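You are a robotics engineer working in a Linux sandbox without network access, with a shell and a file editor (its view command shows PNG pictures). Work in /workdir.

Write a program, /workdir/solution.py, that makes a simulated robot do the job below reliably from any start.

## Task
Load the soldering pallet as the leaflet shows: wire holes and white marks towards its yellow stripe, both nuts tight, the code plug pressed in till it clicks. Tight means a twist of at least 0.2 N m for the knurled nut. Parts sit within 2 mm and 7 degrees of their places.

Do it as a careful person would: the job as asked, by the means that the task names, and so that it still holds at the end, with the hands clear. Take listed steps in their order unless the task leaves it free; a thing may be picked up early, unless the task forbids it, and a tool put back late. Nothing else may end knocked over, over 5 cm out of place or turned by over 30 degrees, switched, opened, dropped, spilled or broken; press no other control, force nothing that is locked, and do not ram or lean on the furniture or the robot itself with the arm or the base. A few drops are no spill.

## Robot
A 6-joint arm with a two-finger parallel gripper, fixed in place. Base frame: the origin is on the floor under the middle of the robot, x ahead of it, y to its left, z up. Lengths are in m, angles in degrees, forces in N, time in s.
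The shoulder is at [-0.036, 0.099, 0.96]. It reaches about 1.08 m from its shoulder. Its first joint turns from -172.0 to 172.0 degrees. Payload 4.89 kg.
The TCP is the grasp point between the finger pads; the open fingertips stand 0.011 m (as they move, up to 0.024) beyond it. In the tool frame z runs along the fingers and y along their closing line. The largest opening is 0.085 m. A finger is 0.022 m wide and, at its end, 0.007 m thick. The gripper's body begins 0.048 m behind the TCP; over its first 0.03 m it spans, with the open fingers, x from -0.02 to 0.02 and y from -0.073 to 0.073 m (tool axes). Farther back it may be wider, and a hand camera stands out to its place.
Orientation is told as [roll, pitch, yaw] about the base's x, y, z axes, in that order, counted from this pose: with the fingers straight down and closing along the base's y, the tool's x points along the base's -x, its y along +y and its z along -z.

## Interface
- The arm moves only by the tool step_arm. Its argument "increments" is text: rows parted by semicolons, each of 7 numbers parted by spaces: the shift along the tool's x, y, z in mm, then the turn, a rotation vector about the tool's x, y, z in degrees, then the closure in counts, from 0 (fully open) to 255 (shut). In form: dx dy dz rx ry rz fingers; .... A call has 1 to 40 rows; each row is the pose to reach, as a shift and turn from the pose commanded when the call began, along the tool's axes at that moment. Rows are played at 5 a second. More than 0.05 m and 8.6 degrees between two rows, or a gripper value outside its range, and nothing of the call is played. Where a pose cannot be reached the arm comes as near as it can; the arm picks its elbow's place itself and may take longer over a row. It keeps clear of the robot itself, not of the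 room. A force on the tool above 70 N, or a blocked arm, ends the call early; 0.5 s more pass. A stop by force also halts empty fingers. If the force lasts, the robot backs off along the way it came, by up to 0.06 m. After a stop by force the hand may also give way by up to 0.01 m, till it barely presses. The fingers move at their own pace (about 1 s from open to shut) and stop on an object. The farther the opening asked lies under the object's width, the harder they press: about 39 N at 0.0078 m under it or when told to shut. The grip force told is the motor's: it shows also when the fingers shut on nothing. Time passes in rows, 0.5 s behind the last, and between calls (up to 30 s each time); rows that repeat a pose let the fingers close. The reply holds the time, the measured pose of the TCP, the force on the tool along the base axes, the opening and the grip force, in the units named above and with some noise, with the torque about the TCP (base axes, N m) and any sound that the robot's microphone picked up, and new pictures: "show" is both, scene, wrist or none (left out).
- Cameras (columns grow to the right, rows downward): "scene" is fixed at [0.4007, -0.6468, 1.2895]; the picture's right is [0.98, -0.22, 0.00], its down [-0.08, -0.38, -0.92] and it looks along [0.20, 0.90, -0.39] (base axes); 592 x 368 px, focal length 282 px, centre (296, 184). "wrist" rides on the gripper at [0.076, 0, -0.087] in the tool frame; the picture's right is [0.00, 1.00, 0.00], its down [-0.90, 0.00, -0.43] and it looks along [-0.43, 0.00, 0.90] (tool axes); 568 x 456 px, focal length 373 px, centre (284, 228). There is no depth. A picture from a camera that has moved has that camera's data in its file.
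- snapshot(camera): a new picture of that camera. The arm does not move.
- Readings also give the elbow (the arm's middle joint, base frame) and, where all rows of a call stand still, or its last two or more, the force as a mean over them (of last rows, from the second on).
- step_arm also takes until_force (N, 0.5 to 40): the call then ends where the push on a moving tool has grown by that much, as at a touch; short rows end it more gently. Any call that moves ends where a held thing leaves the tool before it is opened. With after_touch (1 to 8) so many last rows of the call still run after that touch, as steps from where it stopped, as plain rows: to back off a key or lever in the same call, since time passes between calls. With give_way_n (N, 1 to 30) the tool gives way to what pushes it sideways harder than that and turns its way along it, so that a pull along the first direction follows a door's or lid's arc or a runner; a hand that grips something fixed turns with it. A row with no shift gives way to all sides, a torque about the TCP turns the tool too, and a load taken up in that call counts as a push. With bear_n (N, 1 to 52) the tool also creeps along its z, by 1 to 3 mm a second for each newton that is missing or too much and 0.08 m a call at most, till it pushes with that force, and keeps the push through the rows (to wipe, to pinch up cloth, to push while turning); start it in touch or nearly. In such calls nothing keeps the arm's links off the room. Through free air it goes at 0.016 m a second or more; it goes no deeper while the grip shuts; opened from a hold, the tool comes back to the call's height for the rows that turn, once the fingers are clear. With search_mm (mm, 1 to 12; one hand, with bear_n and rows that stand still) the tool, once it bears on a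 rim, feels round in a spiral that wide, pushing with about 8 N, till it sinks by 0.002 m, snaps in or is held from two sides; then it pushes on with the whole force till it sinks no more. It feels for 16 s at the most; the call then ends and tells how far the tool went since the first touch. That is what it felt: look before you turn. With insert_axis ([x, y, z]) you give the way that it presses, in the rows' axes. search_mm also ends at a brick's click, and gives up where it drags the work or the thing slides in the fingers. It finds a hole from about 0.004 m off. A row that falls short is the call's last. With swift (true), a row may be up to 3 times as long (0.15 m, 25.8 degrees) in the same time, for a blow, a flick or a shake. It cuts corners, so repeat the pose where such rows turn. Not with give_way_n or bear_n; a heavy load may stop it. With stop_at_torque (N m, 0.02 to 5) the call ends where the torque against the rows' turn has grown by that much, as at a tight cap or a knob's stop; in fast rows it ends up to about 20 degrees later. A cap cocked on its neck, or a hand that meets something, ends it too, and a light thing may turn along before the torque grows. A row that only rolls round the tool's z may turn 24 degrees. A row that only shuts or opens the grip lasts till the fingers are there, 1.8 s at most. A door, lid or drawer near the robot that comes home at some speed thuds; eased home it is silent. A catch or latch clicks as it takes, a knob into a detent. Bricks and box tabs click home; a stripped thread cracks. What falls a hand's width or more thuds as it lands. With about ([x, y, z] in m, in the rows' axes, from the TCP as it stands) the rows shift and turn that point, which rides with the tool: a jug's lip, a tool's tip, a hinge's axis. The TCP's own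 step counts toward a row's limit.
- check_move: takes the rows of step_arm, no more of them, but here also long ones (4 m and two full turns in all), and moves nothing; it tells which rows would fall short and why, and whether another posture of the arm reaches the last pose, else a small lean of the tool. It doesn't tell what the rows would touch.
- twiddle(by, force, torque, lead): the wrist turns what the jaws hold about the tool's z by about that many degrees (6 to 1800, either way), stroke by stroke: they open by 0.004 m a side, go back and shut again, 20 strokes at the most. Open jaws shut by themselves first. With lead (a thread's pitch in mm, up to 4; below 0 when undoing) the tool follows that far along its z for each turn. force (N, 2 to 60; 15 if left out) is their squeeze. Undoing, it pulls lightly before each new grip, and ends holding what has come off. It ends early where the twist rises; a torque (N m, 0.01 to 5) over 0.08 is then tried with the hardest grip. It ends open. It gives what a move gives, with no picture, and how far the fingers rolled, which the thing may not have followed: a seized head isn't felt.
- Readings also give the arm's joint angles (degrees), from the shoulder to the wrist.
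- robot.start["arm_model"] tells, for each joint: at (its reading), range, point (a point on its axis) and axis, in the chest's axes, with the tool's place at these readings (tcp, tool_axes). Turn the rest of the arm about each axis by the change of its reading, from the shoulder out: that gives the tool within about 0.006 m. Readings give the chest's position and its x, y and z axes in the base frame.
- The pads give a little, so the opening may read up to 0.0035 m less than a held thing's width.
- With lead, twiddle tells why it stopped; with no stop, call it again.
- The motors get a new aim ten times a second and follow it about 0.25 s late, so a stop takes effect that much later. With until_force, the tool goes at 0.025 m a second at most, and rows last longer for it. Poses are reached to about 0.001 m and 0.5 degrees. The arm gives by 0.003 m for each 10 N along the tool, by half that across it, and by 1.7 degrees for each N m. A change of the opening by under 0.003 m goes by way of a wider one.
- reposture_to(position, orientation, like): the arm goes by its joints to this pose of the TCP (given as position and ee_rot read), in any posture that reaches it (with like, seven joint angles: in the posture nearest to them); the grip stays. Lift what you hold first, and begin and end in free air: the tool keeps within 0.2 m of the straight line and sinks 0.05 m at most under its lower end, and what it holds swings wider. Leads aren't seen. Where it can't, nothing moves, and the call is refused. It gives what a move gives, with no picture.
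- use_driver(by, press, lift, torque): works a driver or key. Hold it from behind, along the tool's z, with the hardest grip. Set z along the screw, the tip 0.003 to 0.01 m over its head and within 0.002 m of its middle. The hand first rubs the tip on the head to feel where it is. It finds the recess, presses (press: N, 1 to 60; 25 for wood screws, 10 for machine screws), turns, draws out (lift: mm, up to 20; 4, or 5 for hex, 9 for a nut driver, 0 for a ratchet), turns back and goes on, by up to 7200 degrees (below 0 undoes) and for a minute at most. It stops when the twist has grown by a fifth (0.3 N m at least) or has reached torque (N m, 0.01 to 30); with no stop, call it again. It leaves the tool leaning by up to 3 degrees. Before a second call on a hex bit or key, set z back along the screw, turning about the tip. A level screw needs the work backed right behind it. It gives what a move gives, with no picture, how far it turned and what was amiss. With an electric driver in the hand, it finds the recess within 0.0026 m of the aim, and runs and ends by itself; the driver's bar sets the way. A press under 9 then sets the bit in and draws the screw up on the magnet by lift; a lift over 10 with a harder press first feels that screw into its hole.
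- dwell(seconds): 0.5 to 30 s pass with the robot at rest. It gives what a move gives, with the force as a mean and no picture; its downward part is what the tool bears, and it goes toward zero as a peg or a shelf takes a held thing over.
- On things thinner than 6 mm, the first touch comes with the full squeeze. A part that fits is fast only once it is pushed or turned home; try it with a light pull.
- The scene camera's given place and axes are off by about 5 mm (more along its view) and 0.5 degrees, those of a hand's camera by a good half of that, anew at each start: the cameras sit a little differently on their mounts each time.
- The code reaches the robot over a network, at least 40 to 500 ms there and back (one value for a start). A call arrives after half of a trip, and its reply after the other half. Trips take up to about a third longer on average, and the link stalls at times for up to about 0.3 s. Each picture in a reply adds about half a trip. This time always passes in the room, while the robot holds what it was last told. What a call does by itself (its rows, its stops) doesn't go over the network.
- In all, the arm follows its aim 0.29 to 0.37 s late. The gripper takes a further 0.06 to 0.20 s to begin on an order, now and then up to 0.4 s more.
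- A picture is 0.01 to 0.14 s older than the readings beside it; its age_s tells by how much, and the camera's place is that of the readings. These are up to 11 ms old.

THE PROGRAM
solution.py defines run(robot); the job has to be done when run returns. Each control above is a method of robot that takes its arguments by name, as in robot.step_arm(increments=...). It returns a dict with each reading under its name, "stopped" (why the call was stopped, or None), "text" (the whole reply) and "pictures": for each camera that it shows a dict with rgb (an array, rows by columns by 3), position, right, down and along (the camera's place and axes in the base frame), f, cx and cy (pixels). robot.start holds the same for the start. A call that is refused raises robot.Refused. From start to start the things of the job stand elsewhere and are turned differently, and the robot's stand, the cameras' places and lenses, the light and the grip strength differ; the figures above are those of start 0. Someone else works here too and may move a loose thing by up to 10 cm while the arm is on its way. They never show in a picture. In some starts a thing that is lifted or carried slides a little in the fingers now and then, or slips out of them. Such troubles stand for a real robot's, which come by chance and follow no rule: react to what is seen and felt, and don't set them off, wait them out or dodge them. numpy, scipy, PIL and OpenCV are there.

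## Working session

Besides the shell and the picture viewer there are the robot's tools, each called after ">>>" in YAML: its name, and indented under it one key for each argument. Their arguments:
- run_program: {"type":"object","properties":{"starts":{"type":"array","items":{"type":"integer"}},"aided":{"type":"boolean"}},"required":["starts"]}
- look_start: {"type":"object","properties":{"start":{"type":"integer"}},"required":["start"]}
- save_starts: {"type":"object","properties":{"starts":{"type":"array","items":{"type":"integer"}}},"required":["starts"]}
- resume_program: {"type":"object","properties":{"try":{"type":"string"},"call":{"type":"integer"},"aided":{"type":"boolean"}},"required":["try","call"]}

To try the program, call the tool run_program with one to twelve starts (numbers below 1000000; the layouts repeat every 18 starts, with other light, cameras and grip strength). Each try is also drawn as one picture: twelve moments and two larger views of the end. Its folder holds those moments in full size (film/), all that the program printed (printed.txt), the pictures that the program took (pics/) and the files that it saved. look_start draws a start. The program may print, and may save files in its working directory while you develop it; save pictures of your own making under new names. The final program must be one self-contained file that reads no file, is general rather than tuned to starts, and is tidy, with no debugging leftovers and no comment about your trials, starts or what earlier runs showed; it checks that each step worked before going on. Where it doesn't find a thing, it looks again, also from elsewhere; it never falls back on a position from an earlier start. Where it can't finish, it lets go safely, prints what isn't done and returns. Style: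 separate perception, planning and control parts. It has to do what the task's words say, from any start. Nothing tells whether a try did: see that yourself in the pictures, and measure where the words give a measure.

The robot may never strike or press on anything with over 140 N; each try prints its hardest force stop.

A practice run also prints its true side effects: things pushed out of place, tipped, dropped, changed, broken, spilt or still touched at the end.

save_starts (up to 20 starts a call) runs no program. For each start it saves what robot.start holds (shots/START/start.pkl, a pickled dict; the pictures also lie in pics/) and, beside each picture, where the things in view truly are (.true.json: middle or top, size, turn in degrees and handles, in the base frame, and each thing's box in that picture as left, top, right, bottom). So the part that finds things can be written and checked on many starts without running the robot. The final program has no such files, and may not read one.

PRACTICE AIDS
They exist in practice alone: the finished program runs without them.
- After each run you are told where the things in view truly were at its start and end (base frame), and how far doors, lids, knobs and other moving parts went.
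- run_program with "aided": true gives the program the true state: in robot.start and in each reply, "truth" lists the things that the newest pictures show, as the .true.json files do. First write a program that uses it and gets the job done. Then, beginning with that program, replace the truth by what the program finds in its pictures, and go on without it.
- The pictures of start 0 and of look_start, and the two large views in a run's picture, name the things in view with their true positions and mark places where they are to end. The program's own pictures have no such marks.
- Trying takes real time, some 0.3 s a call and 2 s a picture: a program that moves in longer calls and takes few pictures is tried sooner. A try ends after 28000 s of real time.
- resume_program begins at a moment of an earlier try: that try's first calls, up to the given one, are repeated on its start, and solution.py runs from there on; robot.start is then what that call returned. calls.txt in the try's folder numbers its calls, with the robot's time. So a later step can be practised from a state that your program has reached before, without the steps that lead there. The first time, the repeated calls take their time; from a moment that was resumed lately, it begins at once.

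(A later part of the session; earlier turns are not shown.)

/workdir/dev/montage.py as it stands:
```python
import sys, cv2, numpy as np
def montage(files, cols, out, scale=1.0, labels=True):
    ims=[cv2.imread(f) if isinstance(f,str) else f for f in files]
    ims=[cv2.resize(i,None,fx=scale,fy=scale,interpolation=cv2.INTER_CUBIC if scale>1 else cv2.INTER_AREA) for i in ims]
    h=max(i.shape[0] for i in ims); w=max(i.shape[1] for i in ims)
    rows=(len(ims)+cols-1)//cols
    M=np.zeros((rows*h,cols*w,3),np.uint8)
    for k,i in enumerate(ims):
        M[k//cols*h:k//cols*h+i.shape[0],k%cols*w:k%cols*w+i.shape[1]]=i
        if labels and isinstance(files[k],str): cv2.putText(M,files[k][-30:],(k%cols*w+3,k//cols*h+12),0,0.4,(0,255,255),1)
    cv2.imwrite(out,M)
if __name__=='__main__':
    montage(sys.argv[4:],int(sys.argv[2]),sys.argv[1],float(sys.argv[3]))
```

```bash
cd /workdir; python3 - <<'E'
import json,pickle
for s in range(18):
    t=json.load(open(f'shots/{s}/pics/000_wrist.true.json'))['things']+json.load(open(f'shots/{s}/pics/000_scene.true.json'))['things']
    seen={}
    for x in t: seen[(x['name'],tuple(x.get('centre',x.get('top',[0]))))]=x
    print('==',s)
    names=sorted(set(k[0] for k in seen))
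    for n in names:
        print('   ',n, '; '.join(f"{x['centre']} y{x['yaw']:.0f} t{x['tilt']}" if 'yaw' in x else str(x) for k,x in seen.items() if k[0]==n))
E
```

```text
== 0
    clamp bar [0.565, 0.188, 0.761] y5 t0
    code plug [0.532, 0.037, 0.757] y43 t0
    cube relay [0.417, 0.526, 0.751] y-71 t0; [0.418, 0.601, 0.751] y-53 t0; [0.719, 0.624, 0.751] y153 t0
    flat parts block [0.555, 0.607, 0.744] y-90 t0
    knurled nut [0.502, 0.399, 0.761] y-146 t0; [0.47, 0.238, 0.746] y103 t180
    relay board [0.479, 0.461, 0.754] y-87 t0; [0.484, 0.381, 0.754] y93 t0; [0.489, 0.293, 0.754] y-86 t0
    screw terminal [0.525, 0.529, 0.751] y36 t0; [0.744, 0.468, 0.751] y165 t0; [0.722, 0.33, 0.751] y-72 t0
    small board rest [0.484, 0.381, 0.746] y-87 t0
    soldering pallet [0.625, 0.385, 0.766] y-90 t0
== 1
    blue mailer front wall {'name': 'blue mailer front wall', 'centre': [0.549, -0.215, 0.741], 'moves': 'turns', 'axis': [0.0, 1.0, 0.0], 'pivot': [0.579, -0.215, 0.741], 'now': 0.0, 'shut_open': [90.0, 0.0], 'box': [439, 181, 488, 203]}
    blue mailer left front ear {'name': 'blue mailer left front ear', 'centre': [0.55, -0.1, 0.741], 'handles': [[0.554, -0.081, 0.741]], 'moves': 'turns', 'axis': [1.0, 0.0, 0.0], 'pivot': [0.548, -0.125, 0.741], 'now': -0.0, 'shut_open': [90.0, 0.0], 'box': [429, 193, 450, 204]}
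    clamp bar [0.721, 0.077, 0.749] y-8 t90
    code plug [0.815, 0.266, 0.757] y-131 t0
    cube relay [0.784, 0.582, 0.751] y4 t0; [0.61, 0.593, 0.759] y107 t0; [0.533, 0.312, 0.751] y-10 t0
    knurled nut [0.553, 0.101, 0.751] y144 t55; [0.493, 0.289, 0.746] y-96 t0
    plug carton [0.542, 0.025, 0.748] y-85 t0
    relay board [0.617, 0.503, 0.754] y-91 t0; [0.616, 0.423, 0.754] y89 t0; [0.615, 0.343, 0.754] y-91 t0
    screw terminal [0.611, 0.674, 0.756] y-49 t25; [0.538, 0.502, 0.751] y144 t0; [0.855, 0.317, 0.751] y11 t0
== 2
    blue mailer [0.435, -0.115, 0.741] y-90 t0
    blue mailer back wall {'name': 'blue mailer back wall', 'centre': [0.521, -0.115, 0.741], 'moves': 'turns', 'axis': [0.0, -1.0, 0.0], 'pivot': [0.492, -0.115, 0.741], 'now': -0.0, 'shut_open': [90.0, 0.0], 'box': [246, 351, 274, 368]}
    blue mailer left back ear {'name': 'blue mailer left back ear', 'centre': [0.52, 0.0, 0.741], 'handles': [[0.516, 0.019, 0.741]], 'moves': 'turns', 'axis': [1.0, 0.0, 0.0], 'pivot': [0.522, -0.025, 0.741], 'now': 0.0, 'shut_open': [90.0, 0.0], 'box': [241, 343, 261, 360]}
    blue mailer left inner wall {'name': 'blue mailer left inner wall', 'centre': [0.435, 0.073, 0.741], 'handles': [[0.435, 0.094, 0.741]], 'moves': 'turns', 'axis': [1.0, 0.0, 0.0], 'pivot': [0.435, 0.044, 0.741], 'now': 0.0, 'shut_open': [90.0, 0.0], 'box': [201, 337, 236, 364]}
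    blue mailer left lid wing {'name': 'blue mailer left lid wing', 'centre': [0.606, -0.011, 0.741], 'handles': [[0.618, 0.009, 0.741]], 'moves': 'turns', 'axis': [1.0, 0.0, 0.0], 'pivot': [0.604, -0.033, 0.741], 'now': 0.0, 'shut_open': [90.0, 0.0], 'box': [263, 331, 287, 351]}
    blue mailer left outer wall {'name': 'blue mailer left outer wall', 'centre': [0.435, 0.008, 0.741], 'moves': 'turns', 'axis': [1.0, 0.0, 0.0], 'pivot': [0.435, -0.022, 0.741], 'now': -0.0, 'shut_open': [90.0, 0.0], 'box': [204, 347, 246, 368]}
    blue mailer left wall top {'name': 'blue mailer left wall top', 'centre': [0.435, 0.041, 0.741], 'moves': 'turns', 'axis': [1.0, 0.0, 0.0], 'pivot': [0.435, 0.037, 0.741], 'now': 0.0, 'shut_open': [90.0, 0.0], 'box': [205, 347, 237, 366]}
    blue mailer lid {'name': 'blue mailer lid', 'centre': [0.605, -0.115, 0.741], 'moves': 'turns', 'axis': [0.0, -1.0, 0.0], 'pivot': [0.551, -0.115, 0.741], 'now': -0.0, 'shut_open': [90.0, 0.0], 'box': [263, 336, 319, 368]}
    board case [0.605, 0.11, 0.748] y-6 t0
    clamp bar [0.486, 0.259, 0.761] y-3 t0
    clamp parts block [0.479, 0.231, 0.747] y-93 t0
    code plug [0.619, 0.327, 0.757] y-21 t0
    knurled nut [0.297, 0.307, 0.746] y-143 t0
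    plug carton [0.342, 0.125, 0.748] y-85 t0
    relay board [0.358, 0.555, 0.754] y-94 t0; [0.347, 0.396, 0.754] y-94 t0
== 3
    blue mailer left inner wall {'name': 'blue mailer left inner wall', 'centre': [0.535, 0.023, 0.742], 'handles': [[0.535, 0.044, 0.742]], 'moves': 'turns', 'axis': [1.0, 0.0, 0.0], 'pivot': [0.535, -0.006, 0.742], 'now': -0.0, 'shut_open': [90.0, 0.0], 'box': [253, 67, 289, 87]}
    clamp bar [0.643, 0.072, 0.756] y65 t4
    clamp parts block [0.57, 0.186, 0.747] y-89 t0
    code plug [0.709, 0.29, 0.757] y-27 t0
    cube relay [0.472, 0.728, 0.748] y105 t90; [0.4, 0.65, 0.751] y171 t0; [0.757, 0.518, 0.751] y-154 t0
    knurled nut [0.669, 0.245, 0.752] y5 t68; [0.541, 0.252, 0.746] y95 t0
    plug carton [0.442, 0.075, 0.748] y-85 t0
    relay board [0.466, 0.514, 0.754] y-90 t0; [0.466, 0.434, 0.754] y90 t0; [0.466, 0.354, 0.754] y-90 t0
    screw terminal [0.61, 0.715, 0.756] y117 t30; [0.538, 0.526, 0.751] y92 t0; [0.45, 0.572, 0.751] y-32 t0
== 4
    clamp bar [0.581, 0.238, 0.761] y0 t0
    code plug [0.467, 0.289, 0.757] y-156 t0
    cube relay [0.696, 0.609, 0.751] y-73 t0; [0.427, 0.401, 0.751] y144 t0; [0.424, 0.515, 0.751] y54 t0
    knurled nut [0.745, 0.183, 0.746] y115 t0; [0.522, 0.28, 0.746] y-34 t0
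    relay board [0.51, 0.553, 0.754] y-88 t0; [0.512, 0.473, 0.754] y92 t0; [0.515, 0.393, 0.754] y-88 t0
    screw terminal [0.412, 0.706, 0.751] y-56 t0; [0.741, 0.533, 0.751] y-153 t0; [0.431, 0.567, 0.751] y162 t0
    small board rest [0.512, 0.473, 0.746] y-88 t0
== 5
    blue mailer left front ear {'name': 'blue mailer left front ear', 'centre': [0.5, -0.15, 0.741], 'handles': [[0.504, -0.131, 0.741]], 'moves': 'turns', 'axis': [1.0, 0.0, 0.0], 'pivot': [0.498, -0.175, 0.741], 'now': -0.0, 'shut_open': [90.0, 0.0], 'box': [311, 150, 331, 160]}
    blue mailer left inner wall {'name': 'blue mailer left inner wall', 'centre': [0.585, -0.077, 0.741], 'handles': [[0.585, -0.056, 0.741]], 'moves': 'turns', 'axis': [1.0, 0.0, 0.0], 'pivot': [0.585, -0.106, 0.741], 'now': 0.0, 'shut_open': [90.0, 0.0], 'box': [273, 149, 307, 165]}
    clamp bar [0.706, -0.011, 0.746] y168 t0
    code plug [0.447, 0.178, 0.757] y64 t0
    cube relay [0.75, 0.574, 0.751] y170 t0; [0.794, 0.515, 0.751] y42 t0; [0.473, 0.473, 0.751] y166 t0
    knurled nut [0.45, 0.1, 0.746] y65 t0; [0.646, 0.135, 0.761] y174 t0
    plug carton [0.492, -0.025, 0.748] y-85 t0
    relay board [0.547, 0.408, 0.754] y-102 t0; [0.531, 0.33, 0.754] y78 t0; [0.515, 0.251, 0.754] y-102 t0
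    screw terminal [0.614, 0.612, 0.755] y-125 t23; [0.773, 0.409, 0.751] y-31 t0; [0.613, 0.512, 0.759] y-11 t0
== 6
    clamp bar [0.412, 0.117, 0.76] y115 t30
    code plug [0.544, 0.111, 0.757] y-125 t0
    cube relay [0.485, 0.481, 0.751] y-42 t0; [0.483, 0.574, 0.751] y-177 t0
    red board tray [-0.115, 0.78, 0.766] y0 t0
    relay board [0.417, 0.514, 0.754] y-93 t0; [0.414, 0.434, 0.754] y87 t0; [0.41, 0.354, 0.754] y-93 t0
    screw terminal [0.371, 0.651, 0.751] y-97 t0; [0.486, 0.528, 0.751] y76 t0
    small board rest [0.414, 0.434, 0.746] y-93 t0
== 7
    clamp bar [0.516, 0.425, 0.749] y76 t90
    clamp parts block [0.675, 0.11, 0.747] y-90 t0
    code plug [0.699, -0.032, 0.757] y-123 t0
    cube relay [0.727, 0.507, 0.759] y116 t0; [0.795, 0.537, 0.751] y-152 t0; [0.526, 0.602, 0.751] y69 t0
    knurled nut [0.648, 0.015, 0.746] y-18 t0; [0.821, 0.361, 0.746] y102 t0
    plug carton [0.542, -0.025, 0.748] y-85 t0
    relay board [0.596, 0.42, 0.754] y-104 t0; [0.576, 0.342, 0.754] y76 t0; [0.556, 0.265, 0.754] y-104 t0
    screw terminal [0.591, 0.626, 0.746] y-25 t90; [0.693, 0.568, 0.759] y69 t0; [0.809, 0.318, 0.751] y-49 t0
    small board rest [0.576, 0.342, 0.746] y-104 t0
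== 8
    clamp bar [0.693, 0.299, 0.761] y0 t0
    cube relay [0.516, 0.474, 0.751] y-57 t0
    red board tray [0.035, 0.83, 0.766] y0 t0
    relay board [0.607, 0.564, 0.754] y-96 t0; [0.598, 0.484, 0.754] y84 t0; [0.59, 0.404, 0.754] y-96 t0
    screw terminal [0.524, 0.71, 0.751] y89 t0
== 9
    blue mailer [0.485, -0.165, 0.741] y-90 t0
    blue mailer back wall {'name': 'blue mailer back wall', 'centre': [0.571, -0.165, 0.741], 'moves': 'turns', 'axis': [0.0, -1.0, 0.0], 'pivot': [0.542, -0.165, 0.741], 'now': -0.0, 'shut_open': [90.0, 0.0], 'box': [428, 270, 465, 341]}
    blue mailer left back ear {'name': 'blue mailer left back ear', 'centre': [0.57, -0.05, 0.741], 'handles': [[0.566, -0.031, 0.741]], 'moves': 'turns', 'axis': [1.0, 0.0, 0.0], 'pivot': [0.572, -0.075, 0.741], 'now': 0.0, 'shut_open': [90.0, 0.0], 'box': [426, 255, 447, 273]}
    blue mailer left front ear {'name': 'blue mailer left front ear', 'centre': [0.4, -0.05, 0.741], 'handles': [[0.404, -0.031, 0.741]], 'moves': 'turns', 'axis': [1.0, 0.0, 0.0], 'pivot': [0.398, -0.075, 0.741], 'now': -0.0, 'shut_open': [90.0, 0.0], 'box': [371, 246, 389, 262]}
    blue mailer left inner wall {'name': 'blue mailer left inner wall', 'centre': [0.485, 0.023, 0.741], 'handles': [[0.485, 0.044, 0.741]], 'moves': 'turns', 'axis': [1.0, 0.0, 0.0], 'pivot': [0.485, -0.006, 0.741], 'now': 0.0, 'shut_open': [90.0, 0.0], 'box': [389, 231, 423, 250]}
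    blue mailer left lid wing {'name': 'blue mailer left lid wing', 'centre': [0.656, -0.061, 0.741], 'handles': [[0.668, -0.041, 0.741]], 'moves': 'turns', 'axis': [1.0, 0.0, 0.0], 'pivot': [0.654, -0.083, 0.741], 'now': 0.0, 'shut_open': [90.0, 0.0], 'box': [449, 264, 485, 283]}
    blue mailer left outer wall {'name': 'blue mailer left outer wall', 'centre': [0.485, -0.042, 0.741], 'moves': 'turns', 'axis': [1.0, 0.0, 0.0], 'pivot': [0.485, -0.072, 0.741], 'now': -0.0, 'shut_open': [90.0, 0.0], 'box': [388, 246, 427, 269]}
    blue mailer left wall top {'name': 'blue mailer left wall top', 'centre': [0.485, -0.009, 0.741], 'moves': 'turns', 'axis': [1.0, 0.0, 0.0], 'pivot': [0.485, -0.013, 0.741], 'now': 0.0, 'shut_open': [90.0, 0.0], 'box': [389, 244, 423, 252]}
    blue mailer lid {'name': 'blue mailer lid', 'centre': [0.655, -0.165, 0.741], 'moves': 'turns', 'axis': [0.0, -1.0, 0.0], 'pivot': [0.601, -0.165, 0.741], 'now': -0.0, 'shut_open': [90.0, 0.0], 'box': [449, 276, 512, 349]}
    board case [0.652, 0.031, 0.748] y-15 t0
    clamp bar [0.454, 0.353, 0.761] y-107 t0
    knurled nut [0.539, 0.119, 0.746] y131 t180; [0.636, 0.076, 0.749] y119 t33
    relay board [0.455, 0.503, 0.754] y-88 t0; [0.458, 0.423, 0.754] y92 t0; [0.461, 0.343, 0.754] y-88 t0
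== 10
    blue mailer left front ear {'name': 'blue mailer left front ear', 'centre': [0.45, -0.05, 0.741], 'handles': [[0.454, -0.031, 0.741]], 'moves': 'turns', 'axis': [1.0, 0.0, 0.0], 'pivot': [0.448, -0.075, 0.742], 'now': -0.0, 'shut_open': [90.0, 0.0], 'box': [444, 238, 468, 255]}
    blue mailer left inner wall {'name': 'blue mailer left inner wall', 'centre': [0.535, 0.023, 0.742], 'handles': [[0.535, 0.044, 0.742]], 'moves': 'turns', 'axis': [1.0, 0.0, 0.0], 'pivot': [0.535, -0.006, 0.741], 'now': -0.0, 'shut_open': [90.0, 0.0], 'box': [453, 220, 499, 239]}
    blue mailer left wall top {'name': 'blue mailer left wall top', 'centre': [0.535, -0.009, 0.741], 'moves': 'turns', 'axis': [1.0, 0.0, 0.0], 'pivot': [0.535, -0.013, 0.741], 'now': 0.0, 'shut_open': [90.0, 0.0], 'box': [460, 235, 500, 240]}
    clamp bar [0.563, 0.096, 0.756] y86 t4
    clamp parts block [0.562, 0.223, 0.747] y-90 t0
    code plug [0.72, 0.442, 0.757] y-161 t0
    cube relay [0.468, 0.578, 0.751] y-34 t0
    knurled nut [0.716, 0.267, 0.75] y-115 t41; [0.485, 0.471, 0.761] y60 t0
    plug carton [0.442, 0.075, 0.748] y-85 t0
    relay board [0.466, 0.486, 0.754] y-89 t0; [0.467, 0.406, 0.754] y91 t0; [0.468, 0.326, 0.754] y-89 t0
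    screw terminal [0.408, 0.558, 0.751] y120 t0
    small board rest [0.467, 0.406, 0.746] y-89 t0
    soldering pallet [0.625, 0.435, 0.766] y-90 t0
== 11
    clamp bar [0.72, 0.099, 0.761] y-1 t0
    cube relay [0.484, 0.543, 0.751] y100 t0; [0.451, 0.46, 0.751] y-75 t0; [0.562, 0.556, 0.759] y-169 t0
    flat parts block [0.636, 0.553, 0.744] y-89 t0
    red board tray [-0.015, 0.68, 0.766] y0 t0
    relay board [0.535, 0.415, 0.754] y-90 t0; [0.535, 0.335, 0.754] y90 t0; [0.535, 0.255, 0.754] y-90 t0
    screw terminal [0.456, 0.362, 0.751] y30 t0; [0.476, 0.581, 0.751] y176 t0
    small board rest [0.535, 0.335, 0.746] y-90 t0
== 12
    blue mailer left inner wall {'name': 'blue mailer left inner wall', 'centre': [0.485, -0.127, 0.741], 'handles': [[0.485, -0.106, 0.741]], 'moves': 'turns', 'axis': [1.0, 0.0, 0.0], 'pivot': [0.485, -0.156, 0.741], 'now': 0.0, 'shut_open': [90.0, 0.0], 'box': [393, 224, 436, 242]}
    blue mailer left outer wall {'name': 'blue mailer left outer wall', 'centre': [0.485, -0.192, 0.741], 'moves': 'turns', 'axis': [1.0, 0.0, 0.0], 'pivot': [0.485, -0.222, 0.741], 'now': -0.0, 'shut_open': [90.0, 0.0], 'box': [400, 239, 451, 260]}
    blue mailer left wall top {'name': 'blue mailer left wall top', 'centre': [0.485, -0.159, 0.741], 'moves': 'turns', 'axis': [1.0, 0.0, 0.0], 'pivot': [0.485, -0.163, 0.741], 'now': 0.0, 'shut_open': [90.0, 0.0], 'box': [401, 238, 436, 243]}
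    board case [0.655, -0.09, 0.748] y-6 t0
    clamp bar [0.444, 0.221, 0.761] y-84 t0
    clamp parts block [0.518, 0.071, 0.747] y-89 t0
    code plug [0.495, 0.17, 0.757] y143 t0
    knurled nut [0.399, -0.042, 0.762] y26 t0; [0.464, 0.001, 0.746] y144 t0
    leaflet [0.783, 0.251, 0.873] y-91 t0
    plug carton [0.387, -0.073, 0.748] y-77 t0
    relay board [0.425, 0.375, 0.754] y-89 t0; [0.426, 0.295, 0.754] y91 t0; [0.426, 0.215, 0.754] y-89 t0
    small board rest [0.426, 0.295, 0.746] y-89 t0
    soldering pallet [0.575, 0.285, 0.766] y-90 t0
== 13
    clamp bar [0.583, 0.194, 0.761] y5 t0
    clamp parts block [0.58, 0.166, 0.747] y-85 t0
    code plug [0.403, 0.215, 0.757] y132 t0
    cube relay [0.407, 0.625, 0.751] y127 t0; [0.409, 0.344, 0.751] y127 t0; [0.729, 0.367, 0.751] y173 t0
    knurled nut [0.489, 0.064, 0.746] y-56 t0; [0.545, 0.366, 0.746] y-85 t0
    leaflet [0.866, 0.376, 0.873] y-89 t0
    relay board [0.485, 0.465, 0.754] y-90 t0; [0.485, 0.385, 0.754] y90 t0; [0.485, 0.305, 0.754] y-90 t0
    screw terminal [0.728, 0.556, 0.751] y113 t0; [0.733, 0.476, 0.751] y54 t0
    small board rest [0.485, 0.385, 0.746] y-90 t0
    soldering pallet [0.625, 0.385, 0.766] y-90 t0
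== 14
    clamp bar [0.727, -0.007, 0.746] y-1 t0
    code plug [0.464, 0.195, 0.757] y28 t0
    cube relay [0.734, 0.457, 0.751] y-4 t0; [0.467, 0.532, 0.751] y-173 t0; [0.468, 0.41, 0.751] y58 t0
    red board tray [-0.015, 0.63, 0.766] y0 t0
    relay board [0.55, 0.377, 0.754] y-90 t0; [0.55, 0.297, 0.754] y90 t0; [0.551, 0.217, 0.754] y-90 t0
    screw terminal [0.496, 0.504, 0.746] y-103 t90; [0.725, 0.514, 0.746] y-47 t90; [0.494, 0.545, 0.746] y-69 t90
== 15
    blue mailer left front ear {'name': 'blue mailer left front ear', 'centre': [0.5, -0.15, 0.741], 'handles': [[0.504, -0.131, 0.741]], 'moves': 'turns', 'axis': [1.0, 0.0, 0.0], 'pivot': [0.498, -0.175, 0.741], 'now': -0.0, 'shut_open': [90.0, 0.0], 'box': [354, 349, 377, 368]}
    blue mailer left inner wall {'name': 'blue mailer left inner wall', 'centre': [0.585, -0.077, 0.741], 'handles': [[0.585, -0.056, 0.741]], 'moves': 'turns', 'axis': [1.0, 0.0, 0.0], 'pivot': [0.585, -0.106, 0.741], 'now': 0.0, 'shut_open': [90.0, 0.0], 'box': [361, 321, 403, 344]}
    blue mailer left outer wall {'name': 'blue mailer left outer wall', 'centre': [0.585, -0.142, 0.741], 'moves': 'turns', 'axis': [1.0, 0.0, 0.0], 'pivot': [0.585, -0.172, 0.741], 'now': -0.0, 'shut_open': [90.0, 0.0], 'box': [367, 339, 417, 366]}
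    blue mailer left wall top {'name': 'blue mailer left wall top', 'centre': [0.585, -0.109, 0.741], 'moves': 'turns', 'axis': [1.0, 0.0, 0.0], 'pivot': [0.585, -0.113, 0.741], 'now': 0.0, 'shut_open': [90.0, 0.0], 'box': [368, 337, 404, 345]}
    board case [0.755, -0.04, 0.748] y-6 t0
    clamp bar [0.666, 0.122, 0.761] y-6 t0
    clamp parts block [0.657, 0.094, 0.747] y-96 t0
    code plug [0.791, 0.195, 0.757] y-26 t0
    cube relay [0.777, 0.29, 0.751] y-75 t0
    plug carton [0.492, -0.025, 0.748] y-85 t0
    relay board [0.534, 0.417, 0.754] y-80 t0; [0.548, 0.339, 0.754] y100 t0; [0.568, 0.217, 0.752] y101 t170
    small board rest [0.548, 0.339, 0.746] y-80 t0
    soldering pallet [0.675, 0.335, 0.766] y-90 t0
== 16
    blue mailer left back ear {'name': 'blue mailer left back ear', 'centre': [0.67, -0.1, 0.741], 'handles': [[0.666, -0.081, 0.741]], 'moves': 'turns', 'axis': [1.0, 0.0, 0.0], 'pivot': [0.672, -0.125, 0.741], 'now': 0.0, 'shut_open': [90.0, 0.0], 'box': [463, 207, 483, 218]}
    blue mailer left inner wall {'name': 'blue mailer left inner wall', 'centre': [0.585, -0.027, 0.741], 'handles': [[0.585, -0.006, 0.741]], 'moves': 'turns', 'axis': [1.0, 0.0, 0.0], 'pivot': [0.585, -0.056, 0.741], 'now': 0.0, 'shut_open': [90.0, 0.0], 'box': [455, 220, 496, 245]}
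    blue mailer left outer wall {'name': 'blue mailer left outer wall', 'centre': [0.585, -0.092, 0.741], 'moves': 'turns', 'axis': [1.0, 0.0, 0.0], 'pivot': [0.585, -0.122, 0.741], 'now': -0.0, 'shut_open': [90.0, 0.0], 'box': [469, 217, 514, 245]}
    blue mailer left wall top {'name': 'blue mailer left wall top', 'centre': [0.585, -0.059, 0.741], 'moves': 'turns', 'axis': [1.0, 0.0, 0.0], 'pivot': [0.585, -0.063, 0.741], 'now': 0.0, 'shut_open': [90.0, 0.0], 'box': [468, 219, 497, 244]}
    clamp bar [0.526, 0.224, 0.761] y91 t0
    code plug [0.588, 0.25, 0.757] y-102 t0
    cube relay [0.554, 0.594, 0.759] y41 t0; [0.708, 0.6, 0.751] y44 t0
    knurled nut [0.713, 0.093, 0.746] y36 t0; [0.613, 0.085, 0.746] y-131 t0
    relay board [0.493, 0.429, 0.754] y-85 t0; [0.499, 0.35, 0.754] y95 t0; [0.506, 0.27, 0.754] y-85 t0
    screw terminal [0.588, 0.409, 0.751] y-175 t0; [0.45, 0.592, 0.751] y-32 t0; [0.783, 0.452, 0.751] y-71 t0
== 17
    blue mailer left inner wall {'name': 'blue mailer left inner wall', 'centre': [0.635, 0.023, 0.741], 'handles': [[0.635, 0.044, 0.741]], 'moves': 'turns', 'axis': [1.0, 0.0, 0.0], 'pivot': [0.635, -0.006, 0.741], 'now': 0.0, 'shut_open': [90.0, 0.0], 'box': [425, 193, 460, 230]}
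    blue mailer left wall top {'name': 'blue mailer left wall top', 'centre': [0.635, -0.009, 0.741], 'moves': 'turns', 'axis': [1.0, 0.0, 0.0], 'pivot': [0.635, -0.013, 0.741], 'now': 0.0, 'shut_open': [90.0, 0.0], 'box': [443, 193, 462, 226]}
    clamp bar [0.567, 0.123, 0.761] y-87 t63
    code plug [0.728, 0.049, 0.757] y94 t0
    cube relay [0.708, 0.593, 0.748] y-12 t90; [0.764, 0.644, 0.748] y-176 t90; [0.819, 0.584, 0.751] y-1 t0
    knurled nut [0.595, 0.317, 0.749] y-173 t37; [0.516, 0.409, 0.746] y71 t0
    plug carton [0.542, 0.075, 0.748] y-85 t0
    relay board [0.601, 0.511, 0.754] y-95 t0; [0.594, 0.431, 0.754] y85 t0; [0.587, 0.352, 0.754] y-95 t0
    screw terminal [0.516, 0.583, 0.751] y88 t0; [0.523, 0.665, 0.751] y-17 t0; [0.84, 0.42, 0.751] y12 t0
```

```bash
cd /workdir; cat > dev/base.py <<'E'
import numpy as np, cv2, pickle
from scipy.spatial.transform import Rotation as Rot
R0=np.diag([-1.,1.,-1.])
def ori(roll=0,pitch=0,yaw=0):
    return Rot.from_euler('xyz',[roll,pitch,yaw],degrees=True).as_matrix()@R0
class Arm:
    def __init__(s,robot):
        s.r=robot; s.take(robot.start); s.p=s.mp.copy(); s.R=s.mR.copy(); s.g=0; s.n=0
    def take(s,d):
        s.d=d; s.mp=np.array(d['position']); s.mR=ori(*d['ee_rot']); return d
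    def rows(s,poses):
        out=[]
        for p,R,g in poses:
            t=s.R.T@(p-s.p)*1000; w=Rot.from_matrix(s.R.T@R).as_rotvec(degrees=True)
            out.append(' '.join('%.3f'%v for v in (*t,*w))+' %d'%g)
        return '; '.join(out)
    def go(s,p=None,R=None,g=None,step=0.045,ang=8,hold=0,**kw):
        p=s.p if p is None else np.array(p,float); R=s.R if R is None else R; g=s.g if g is None else g
        w=Rot.from_matrix(s.R.T@R).as_rotvec()
        n=max(1,int(np.ceil(max(np.linalg.norm(p-s.p)/step,np.degrees(np.linalg.norm(w))/ang))))
        P=[(s.p+(p-s.p)*k/n,s.R@Rot.from_rotvec(w*k/n).as_matrix(),g) for k in range(1,n+1)]
        P+=[P[-1]]*hold
        while P:
            ch=P[:20]; P=P[20:]
            k=dict(kw)
            if P: k.pop('show',None)
            d=s.take(s.r.step_arm(increments=s.rows(ch),**k))
            s.g=g
            if d['stopped']:
                s.p,s.R=s.mp.copy(),s.mR.copy(); print('STOP',d['stopped']); break
            s.p,s.R=ch[-1][0].copy(),ch[-1][1].copy()
        return d
    def snap(s,name,cam='wrist'):
        d=s.r.snapshot(camera=cam)
        pic=d['pictures'][cam]
        pickle.dump(dict(pic=pic,truth=d.get('truth'),mp=s.mp,mR=s.mR),open(name+'.pkl','wb'))
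        return d
    def cam_at(s,target,dist,R):
        along=R@np.array([-0.43,0,0.903]); c=np.array(target)-along*dist
        return c-R@np.array([0.076,0,-0.087])
E
cat dev/base.py > solution.py; cat >> solution.py <<'E'
def run(robot):
    a=Arm(robot)
    print(robot.start.get('truth'))
    L=np.array([0.866,0.376,0.873])
    R=ori(0,-25,0)
    d=a.go(a.cam_at(L,0.40,R),R,hold=2,show='wrist'); print(d['text']); print(d.keys())
    for dz,dx in((0.06,0.035),(-0.06,-0.035)):
        for dy in (0.11,0,-0.11):
            d=a.go(a.cam_at(L+[dx,dy,dz]+np.array([0.02,0,0.035]),0.21,R),R,hold=2,show='wrist'); print(d['position'],d['ee_rot'],a.p)
    a.go([0.55,0.385,1.0],ori())
    d=a.go(a.cam_at([0.64,0.385,0.76],0.3,ori(0,25,0)),ori(0,25,0),hold=2,show='wrist')
    d=a.go(a.cam_at([0.64,0.385,0.76],0.2,ori(0,25,0)),ori(0,25,0),hold=2,show='wrist')
    print(d['text'])
E
```

```text
(no output)
```

>>> run_program:
  starts: [13]
  aided: true

```text
start 13: the program ran to its end; ended at 21 s after 10 calls; force stops 0; side effects: none; picture: runs/002_start13/film.png
truly, at the start (base frame, m): cube relay middle [0.407, 0.625, 0.751], turned 127.0 degrees; relay board middle [0.485, 0.465, 0.754], turned -90.0 degrees; screw terminal middle [0.728, 0.556, 0.751], turned 113.0 degrees; cube relay middle [0.409, 0.344, 0.751], turned 127.0 degrees; relay board middle [0.485, 0.385, 0.754], turned 90.0 degrees; screw terminal middle [0.733, 0.476, 0.751], turned 54.0 degrees; cube relay middle [0.729, 0.367, 0.751], turned 173.0 degrees; relay board middle [0.485, 0.305, 0.754], turned -90.0 degrees; clamp bar middle [0.583, 0.194, 0.761], turned 5.0 degrees; knurled nut middle [0.489, 0.064, 0.746], turned -56.0 degrees; knurled nut middle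 [0.545, 0.366, 0.746], turned -85.0 degrees; code plug middle [0.403, 0.215, 0.757], turned 132.0 degrees; clamp parts block middle [0.58, 0.166, 0.747], turned -85.0 degrees; soldering pallet middle [0.625, 0.385, 0.766], turned -90.0 degrees; small board rest middle [0.485, 0.385, 0.746], turned -90.0 degrees; leaflet middle [0.866, 0.376, 0.873], turned -89.0 degrees
truly, at the end (base frame, m): cube relay middle [0.407, 0.625, 0.751], turned 127.0 degrees; relay board middle [0.485, 0.465, 0.754], turned -90.0 degrees; screw terminal middle [0.728, 0.556, 0.751], turned 113.0 degrees; cube relay middle [0.409, 0.344, 0.751], turned 127.0 degrees; relay board middle [0.485, 0.385, 0.754], turned 90.0 degrees; screw terminal middle [0.733, 0.476, 0.751], turned 54.0 degrees; cube relay middle [0.729, 0.367, 0.751], turned 173.0 degrees; relay board middle [0.485, 0.305, 0.754], turned -90.0 degrees; clamp bar middle [0.583, 0.194, 0.761], turned 5.0 degrees; knurled nut middle [0.489, 0.064, 0.746], turned -56.0 degrees; knurled nut middle [0.545, 0.366, 0.746], turned -85.0 degrees; code plug middle [0.403, 0.215, 0.757], turned 132.0 degrees; soldering pallet middle [0.625, 0.385, 0.766], turned -90.0 degrees; leaflet middle [0.866, 0.376, 0.873], turned -89.0 degrees; small board rest middle [0.485, 0.385, 0.746], turned -90.0 degrees; clamp parts block middle [0.58, 0.166, 0.747], turned -85.0 degrees
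.753]}, {'name': 'knurled nut', 'centre': [0.545, 0.366, 0.746], 'size': [0.026, 0.026, 0.013], 'yaw': -85.0, 'tilt': 0, 'foot_top_z': [0.74, 0.753]}, {'name': 'code plug', 'centre': [0.403, 0.215, 0.757], 'size': [0.015, 0.015, 0.034], 'yaw': 132.0, 'tilt': 0, 'foot_top_z': [0.74, 0.774]}, {'name': 'clamp parts block', 'centre': [0.58, 0.166, 0.747], 'size': [0.1, 0.29, 0.015], 'yaw': -85.0, 'tilt': 0, 'foot_top_z': [0.74, 0.755]}, {'name': 'soldering pallet', 'centre': [0.625, 0.385, 0.766], 'size': [0.284, 0.104, 0.052], 'yaw': -90.0, 'tilt': 0, 'foot_top_z': [0.74, 0.792]}, {'name': 'small board rest', 'centre': [0.485, 0.385, 0.746], 'size': [0.22, 0.076, 0.013], 'yaw': -90.0, 'tilt': 0, 'foot_top_z': [0.74, 0.753]}, {'name': 'leaflet', 'centre': [0.866, 0.376, 0.873], 'size': [0.42, 0.193, 0.265], 'yaw': -89.0, 'tilt': 0, 'foot_top_z': [0.74, 1.005]}]
clock: 2.0
position: [0.6637, 0.3775, 1.0803]
ee_rot: [0.0, -25.0, -0.2]
wrist_force: [-1.2, -0.2, 0.3]
mean force: [0.78, 0.79, 0.57]
wrist_torque: [0.03, 0.0, 0.0]
finger_gap: 0.0851
grip_force: 0.0
joint angles: [24.7, 19.5, 0.0, 85.2, 127.6, 100.2, 22.8]
elbow: [0.186, 0.0681, 1.3618]
joints allow a turn about the tool's z of: [150.0, -190.0]
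chest position: [-0.0001, 0.0, 0.96]
chest axes: [[1.0, 0.0, 0.0], [0.0, 1.0, 0.0], [0.0, 0.0, 1.0]]
dict_keys(['stopped', 'text', 'clock', 'position', 'ee_rot', 'wrist_force', 'mean force', 'wrist_torque', 'finger_gap', 'grip_force', 'joint angles', 'elbow', "joints allow a turn about the tool's z of", 'chest position', 'chest axes', 'truth', 'pictures'])
[0.8659, 0.4865, 1.0553] [0.0, -24.9, -0.2] [0.86466649 0.486      1.05497093]
[0.8638, 0.3754, 1.0546] [0.1, -25.0, -0.2] [0.86466649 0.376      1.05497093]
[0.8653, 0.2648, 1.0564] [0.1, -25.0, -0.2] [0.86466649 0.266      1.05497093]
[0.7941, 0.4853, 0.9371] [0.0, -25.0, -0.2] [0.79466649 0.486      0.93497093]
[0.7931, 0.3749, 0.9352] [0.1, -25.0, -0.2] [0.79466649 0.376      0.93497093]
[0.7958, 0.2668, 0.933] [0.1, -25.0, -0.2] [0.79466649 0.266      0.93497093]
clock: 21.1
position: [0.6698, 0.3846, 0.8477]
ee_rot: [0.1, 25.1, 0.2]
wrist_force: [-0.6, 0.6, 0.2]
mean force: [0.17, 0.07, -0.52]
wrist_torque: [0.01, 0.01, 0.04]
finger_gap: 0.0851
grip_force: 0.1
joint angles: [18.8, 51.6, 0.0, 55.8, 83.4, 82.1, 17.0]
elbow: [0.3696, 0.115, 1.2232]
joints allow a turn about the tool's z of: [150.0, -190.0]
chest position: [-0.0001, 0.0, 0.96]
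chest axes: [[1.0, 0.0, 0.0], [0.0, 1.0, 0.0], [0.0, 0.0, 1.0]]
```

```bash
cd /workdir; ls runs/002_start13 runs/002_start13/pics | head -60; cat runs/002_start13/calls.txt | cut -c1-150; P=runs/002_start13/pics; python3 - <<'E'
import cv2,glob,sys
sys.path.insert(0,'dev')
from montage import montage
f=sorted(glob.glob('runs/002_start13/pics/*wrist.png'))
print(f)
ims=[cv2.rotate(cv2.imread(x),cv2.ROTATE_180) for x in f]
montage(ims[-9:],3,'view/a.png',1.15)
E
```

```text
runs/002_start13:
calls.txt
film
film.png
pics
printed.txt
solution.py

runs/002_start13/pics:
000_scene.json
000_scene.png
000_wrist.json
000_wrist.png
001_wrist.json
001_wrist.png
002_wrist.json
002_wrist.png
003_wrist.json
003_wrist.png
005_wrist.json
005_wrist.png
006_wrist.json
006_wrist.png
007_wrist.json
007_wrist.png
009_wrist.json
009_wrist.png
011_wrist.json
011_wrist.png
013_wrist.json
013_wrist.png
1 2.0 s step_arm
2 4.5 s step_arm
3 6.5 s step_arm
4 8.4 s step_arm
5 10.9 s step_arm
6 12.9 s step_arm
7 14.9 s step_arm
8 17.2 s step_arm
9 19.2 s step_arm
10 21.1 s step_arm
['runs/002_start13/pics/000_wrist.png', 'runs/002_start13/pics/001_wrist.png', 'runs/002_start13/pics/002_wrist.png', 'runs/002_start13/pics/003_wrist.png', 'runs/002_start13/pics/005_wrist.png', 'runs/002_start13/pics/006_wrist.png', 'runs/002_start13/pics/007_wrist.png', 'runs/002_start13/pics/009_wrist.png', 'runs/002_start13/pics/011_wrist.png', 'runs/002_start13/pics/013_wrist.png']
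```

View /workdir/view/a.png

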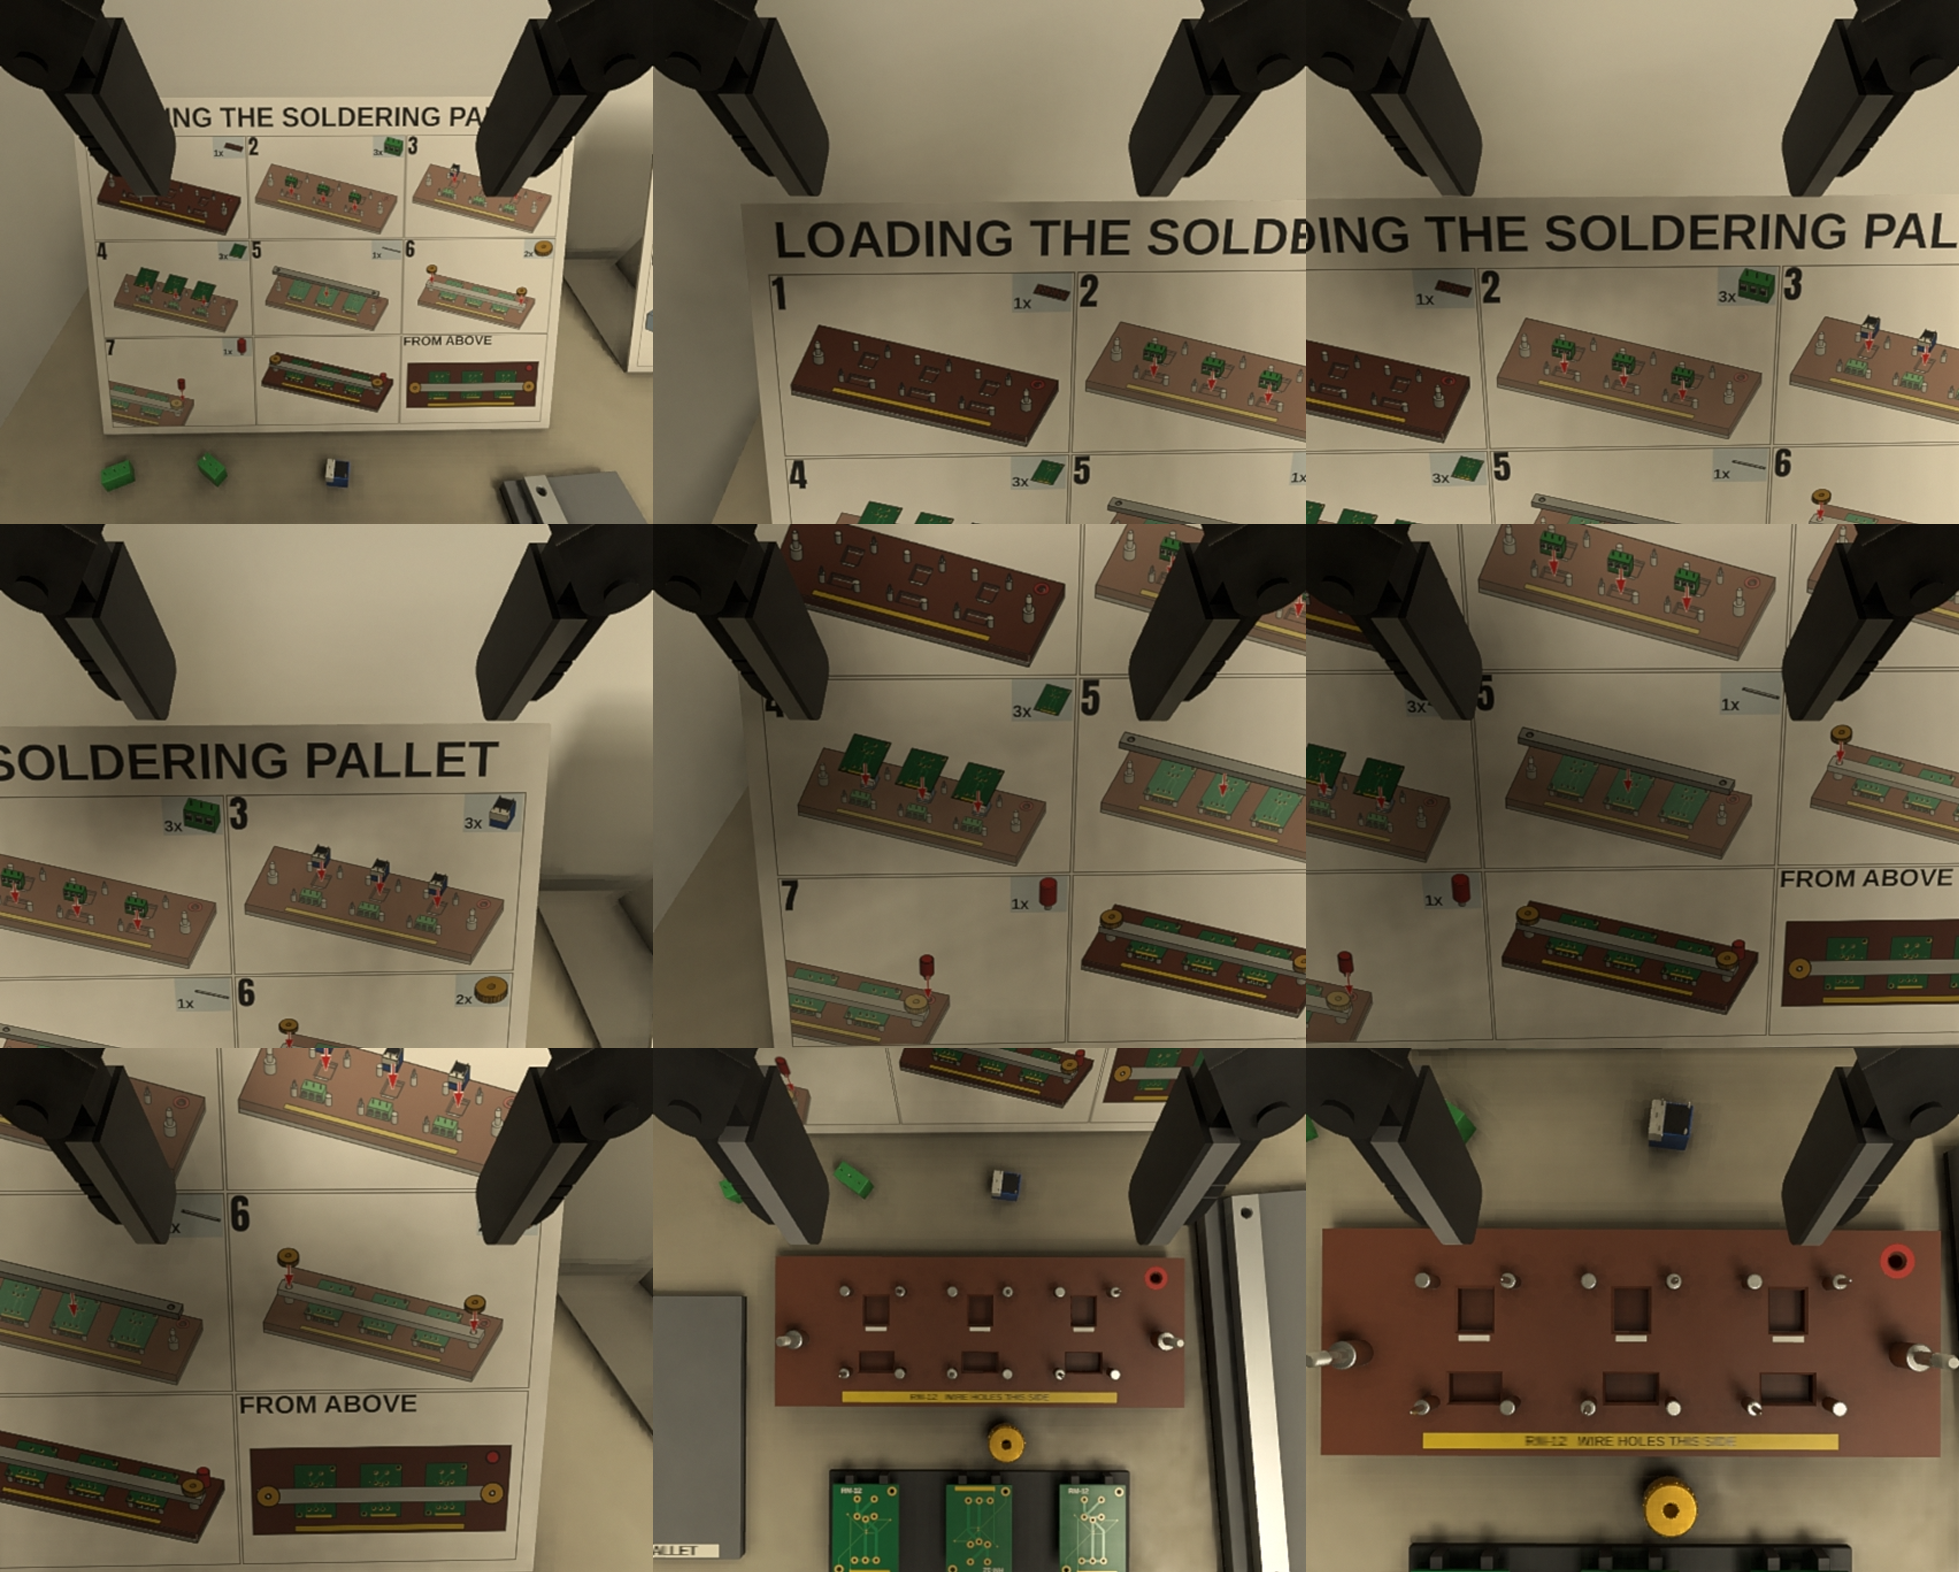

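```bash
cd /workdir; cat dev/base.py > solution.py; cat >> solution.py <<'E'
def run(robot):
    a=Arm(robot)
    def shot(name,t,dist,R):
        a.go(a.cam_at(t,dist,R),R,hold=3)
        d=a.snap(name); return d
    a.go([0.55,0.385,1.0],ori())
    d=shot('all',[0.6,0.385,0.76],0.45,ori(0,25,0))
    for t in d['truth']: print(t)
    for i,y in enumerate((0.49,0.385,0.28)):
        shot('pal%d'%i,[0.625,y,0.76],0.17,ori(0,25,0))
        shot('palo%d'%i,[0.625,y,0.76],0.17,ori(0,-15,0))
    a.go(a.p+[0,0,0.05])
    shot('pals',[0.625,0.28,0.76],0.17,ori(0,-15,90))
    a.go(a.p+[0,0,0.05])
    for i,yaw in enumerate((0,90,-90)):
        shot('term%d'%i,[0.728,0.556,0.75],0.15,ori(0,0,yaw))
    shot('term3',[0.728,0.556,0.75],0.15,ori(0,25,0))
    a.go(a.p+[0,0,0.1])
    for i,yaw in enumerate((0,127,-53)):
        shot('rel%d'%i,[0.407,0.625,0.75],0.15,ori(0,-10,yaw))
    shot('rel3',[0.407,0.625,0.75],0.15,ori(0,25,0))
    a.go(a.p+[0,0,0.05])
    shot('brd0',[0.485,0.425,0.75],0.15,ori(0,25,0))
    shot('brd1',[0.485,0.425,0.75],0.15,ori(0,-20,0))
    shot('brd2',[0.485,0.425,0.75],0.15,ori(0,-20,90))
    a.go(a.p+[0,0,0.05])
    shot('plug0',[0.403,0.215,0.75],0.16,ori(0,-20,0))
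    shot('plug1',[0.403,0.215,0.75],0.16,ori(0,25,0))
    shot('nut0',[0.489,0.064,0.75],0.15,ori(0,25,0))
    shot('nut1',[0.489,0.064,0.75],0.15,ori(0,-30,0))
    a.go(a.p+[0,0,0.05])
    shot('bar0',[0.583,0.194,0.76],0.25,ori(0,25,90))
    shot('bar1',[0.583,0.194,0.76],0.25,ori(0,-30,90))
E
```

```text
(no output)
```

>>> run_program:
  starts: [13]
  aided: true

```text
start 13: the program ran to its end; ended at 102 s after 60 calls; force stops 1, the hardest at 71 N; side effects: none; picture: runs/003_start13/film.png
truly, at the start (base frame, m): cube relay middle [0.407, 0.625, 0.751], turned 127.0 degrees; relay board middle [0.485, 0.465, 0.754], turned -90.0 degrees; screw terminal middle [0.728, 0.556, 0.751], turned 113.0 degrees; cube relay middle [0.409, 0.344, 0.751], turned 127.0 degrees; relay board middle [0.485, 0.385, 0.754], turned 90.0 degrees; screw terminal middle [0.733, 0.476, 0.751], turned 54.0 degrees; cube relay middle [0.729, 0.367, 0.751], turned 173.0 degrees; relay board middle [0.485, 0.305, 0.754], turned -90.0 degrees; clamp bar middle [0.583, 0.194, 0.761], turned 5.0 degrees; knurled nut middle [0.489, 0.064, 0.746], turned -56.0 degrees; knurled nut middle [0.545, 0.366, 0.746], turned -85.0 degrees; code plug middle [0.403, 0.215, 0.757], turned 132.0 degrees; clamp parts block middle [0.58, 0.166, 0.747], turned -85.0 degrees; soldering pallet middle [0.625, 0.385, 0.766], turned -90.0 degrees; small board rest middle [0.485, 0.385, 0.746], turned -90.0 degrees; leaflet middle [0.866, 0.376, 0.873], turned -89.0 degrees
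truly, at the end (base frame, m): screw terminal middle [0.722, 0.677, 0.751], turned -56.0 degrees; cube relay middle [0.407, 0.625, 0.751], turned 127.0 degrees; relay board middle [0.485, 0.465, 0.754], turned -90.0 degrees; screw terminal middle [0.728, 0.556, 0.751], turned 113.0 degrees; cube relay middle [0.409, 0.344, 0.751], turned 127.0 degrees; relay board middle [0.485, 0.385, 0.754], turned 90.0 degrees; screw terminal middle [0.733, 0.476, 0.751], turned 54.0 degrees; cube relay middle [0.729, 0.367, 0.751], turned 173.0 degrees; relay board middle [0.485, 0.305, 0.754], turned -90.0 degrees; clamp bar middle [0.583, 0.194, 0.761], turned 5.0 degrees; knurled nut middle [0.489, 0.064, 0.746], turned -56.0 degrees; knurled nut middle [0.545, 0.366, 0.746], turned -85.0 degrees; code plug middle [0.403, 0.215, 0.757], turned 132.0 degrees; clamp parts block middle [0.58, 0.166, 0.747], turned -85.0 degrees; blue mailer left inner wall middle [0.535, -0.027, 0.741], turned to 0.0 degrees (shut 90.0, open 0.0); board case middle [0.705, 0.01, 0.748], turned -6.0 degrees
truly, parts that move: blue mailer left inner wall turns from 90 (shut) to 0 (open) degrees: 0 at the start, 0 to 0 on the way, 0 at the end; blue mailer left wall top turns from 90 (shut) to 0 (open) degrees: 0 at the start, 0 to 0 on the way, 0 at the end
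{'name': 'screw terminal', 'centre': [0.722, 0.677, 0.751], 'size': [0.023, 0.012, 0.022], 'yaw': -56.0, 'tilt': 0, 'foot_top_z': [0.74, 0.762]}
{'name': 'cube relay', 'centre': [0.407, 0.625, 0.751], 'size': [0.016, 0.019, 0.022], 'yaw': 127.0, 'tilt': 0, 'foot_top_z': [0.74, 0.762]}
{'name': 'relay board', 'centre': [0.485, 0.465, 0.754], 'size': [0.046, 0.064, 0.002], 'yaw': -90.0, 'tilt': 0, 'foot_top_z': [0.753, 0.755]}
{'name': 'screw terminal', 'centre': [0.728, 0.556, 0.751], 'size': [0.023, 0.012, 0.022], 'yaw': 113.0, 'tilt': 0, 'foot_top_z': [0.74, 0.762]}
{'name': 'cube relay', 'centre': [0.409, 0.344, 0.751], 'size': [0.016, 0.019, 0.022], 'yaw': 127.0, 'tilt': 0, 'foot_top_z': [0.74, 0.762]}
{'name': 'relay board', 'centre': [0.485, 0.385, 0.754], 'size': [0.046, 0.064, 0.002], 'yaw': 90.0, 'tilt': 0, 'foot_top_z': [0.753, 0.755]}
{'name': 'screw terminal', 'centre': [0.733, 0.476, 0.751], 'size': [0.023, 0.012, 0.022], 'yaw': 54.0, 'tilt': 0, 'foot_top_z': [0.74, 0.762]}
{'name': 'cube relay', 'centre': [0.729, 0.367, 0.751], 'size': [0.016, 0.019, 0.022], 'yaw': 173.0, 'tilt': 0, 'foot_top_z': [0.74, 0.762]}
{'name': 'relay board', 'centre': [0.485, 0.305, 0.754], 'size': [0.046, 0.064, 0.002], 'yaw': -90.0, 'tilt': 0, 'foot_top_z': [0.753, 0.755]}
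{'name': 'clamp bar', 'centre': [0.583, 0.194, 0.761], 'size': [0.272, 0.018, 0.012], 'yaw': 5.0, 'tilt': 0, 'foot_top_z': [0.755, 0.767]}
{'name': 'knurled nut', 'centre': [0.489, 0.064, 0.746], 'size': [0.026, 0.026, 0.013], 'yaw': -56.0, 'tilt': 0, 'foot_top_z': [0.74, 0.753]}
{'name': 'knurled nut', 'centre': [0.545, 0.366, 0.746], 'size': [0.026, 0.026, 0.013], 'yaw': -85.0, 'tilt': 0, 'foot_top_z': [0.74, 0.753]}
{'name': 'code plug', 'centre': [0.403, 0.215, 0.757], 'size': [0.015, 0.015, 0.034], 'yaw': 132.0, 'tilt': 0, 'foot_top_z': [0.74, 0.774]}
{'name': 'soldering pallet', 'centre': [0.625, 0.385, 0.766], 'size': [0.284, 0.104, 0.052], 'yaw': -90.0, 'tilt': 0, 'foot_top_z': [0.74, 0.792]}
{'name': 'leaflet', 'centre': [0.866, 0.376, 0.873], 'size': [0.42, 0.193, 0.265], 'yaw': -89.0, 'tilt': 0, 'foot_top_z': [0.74, 1.005]}
{'name': 'small board rest', 'centre': [0.485, 0.385, 0.746], 'size': [0.22, 0.076, 0.013], 'yaw': -90.0, 'tilt': 0, 'foot_top_z': [0.74, 0.753]}
STOP stopped in row 8: the force on the tool passed its limit at 71 N (the readings are from after the stop); the commanded pose is now the measured one
```

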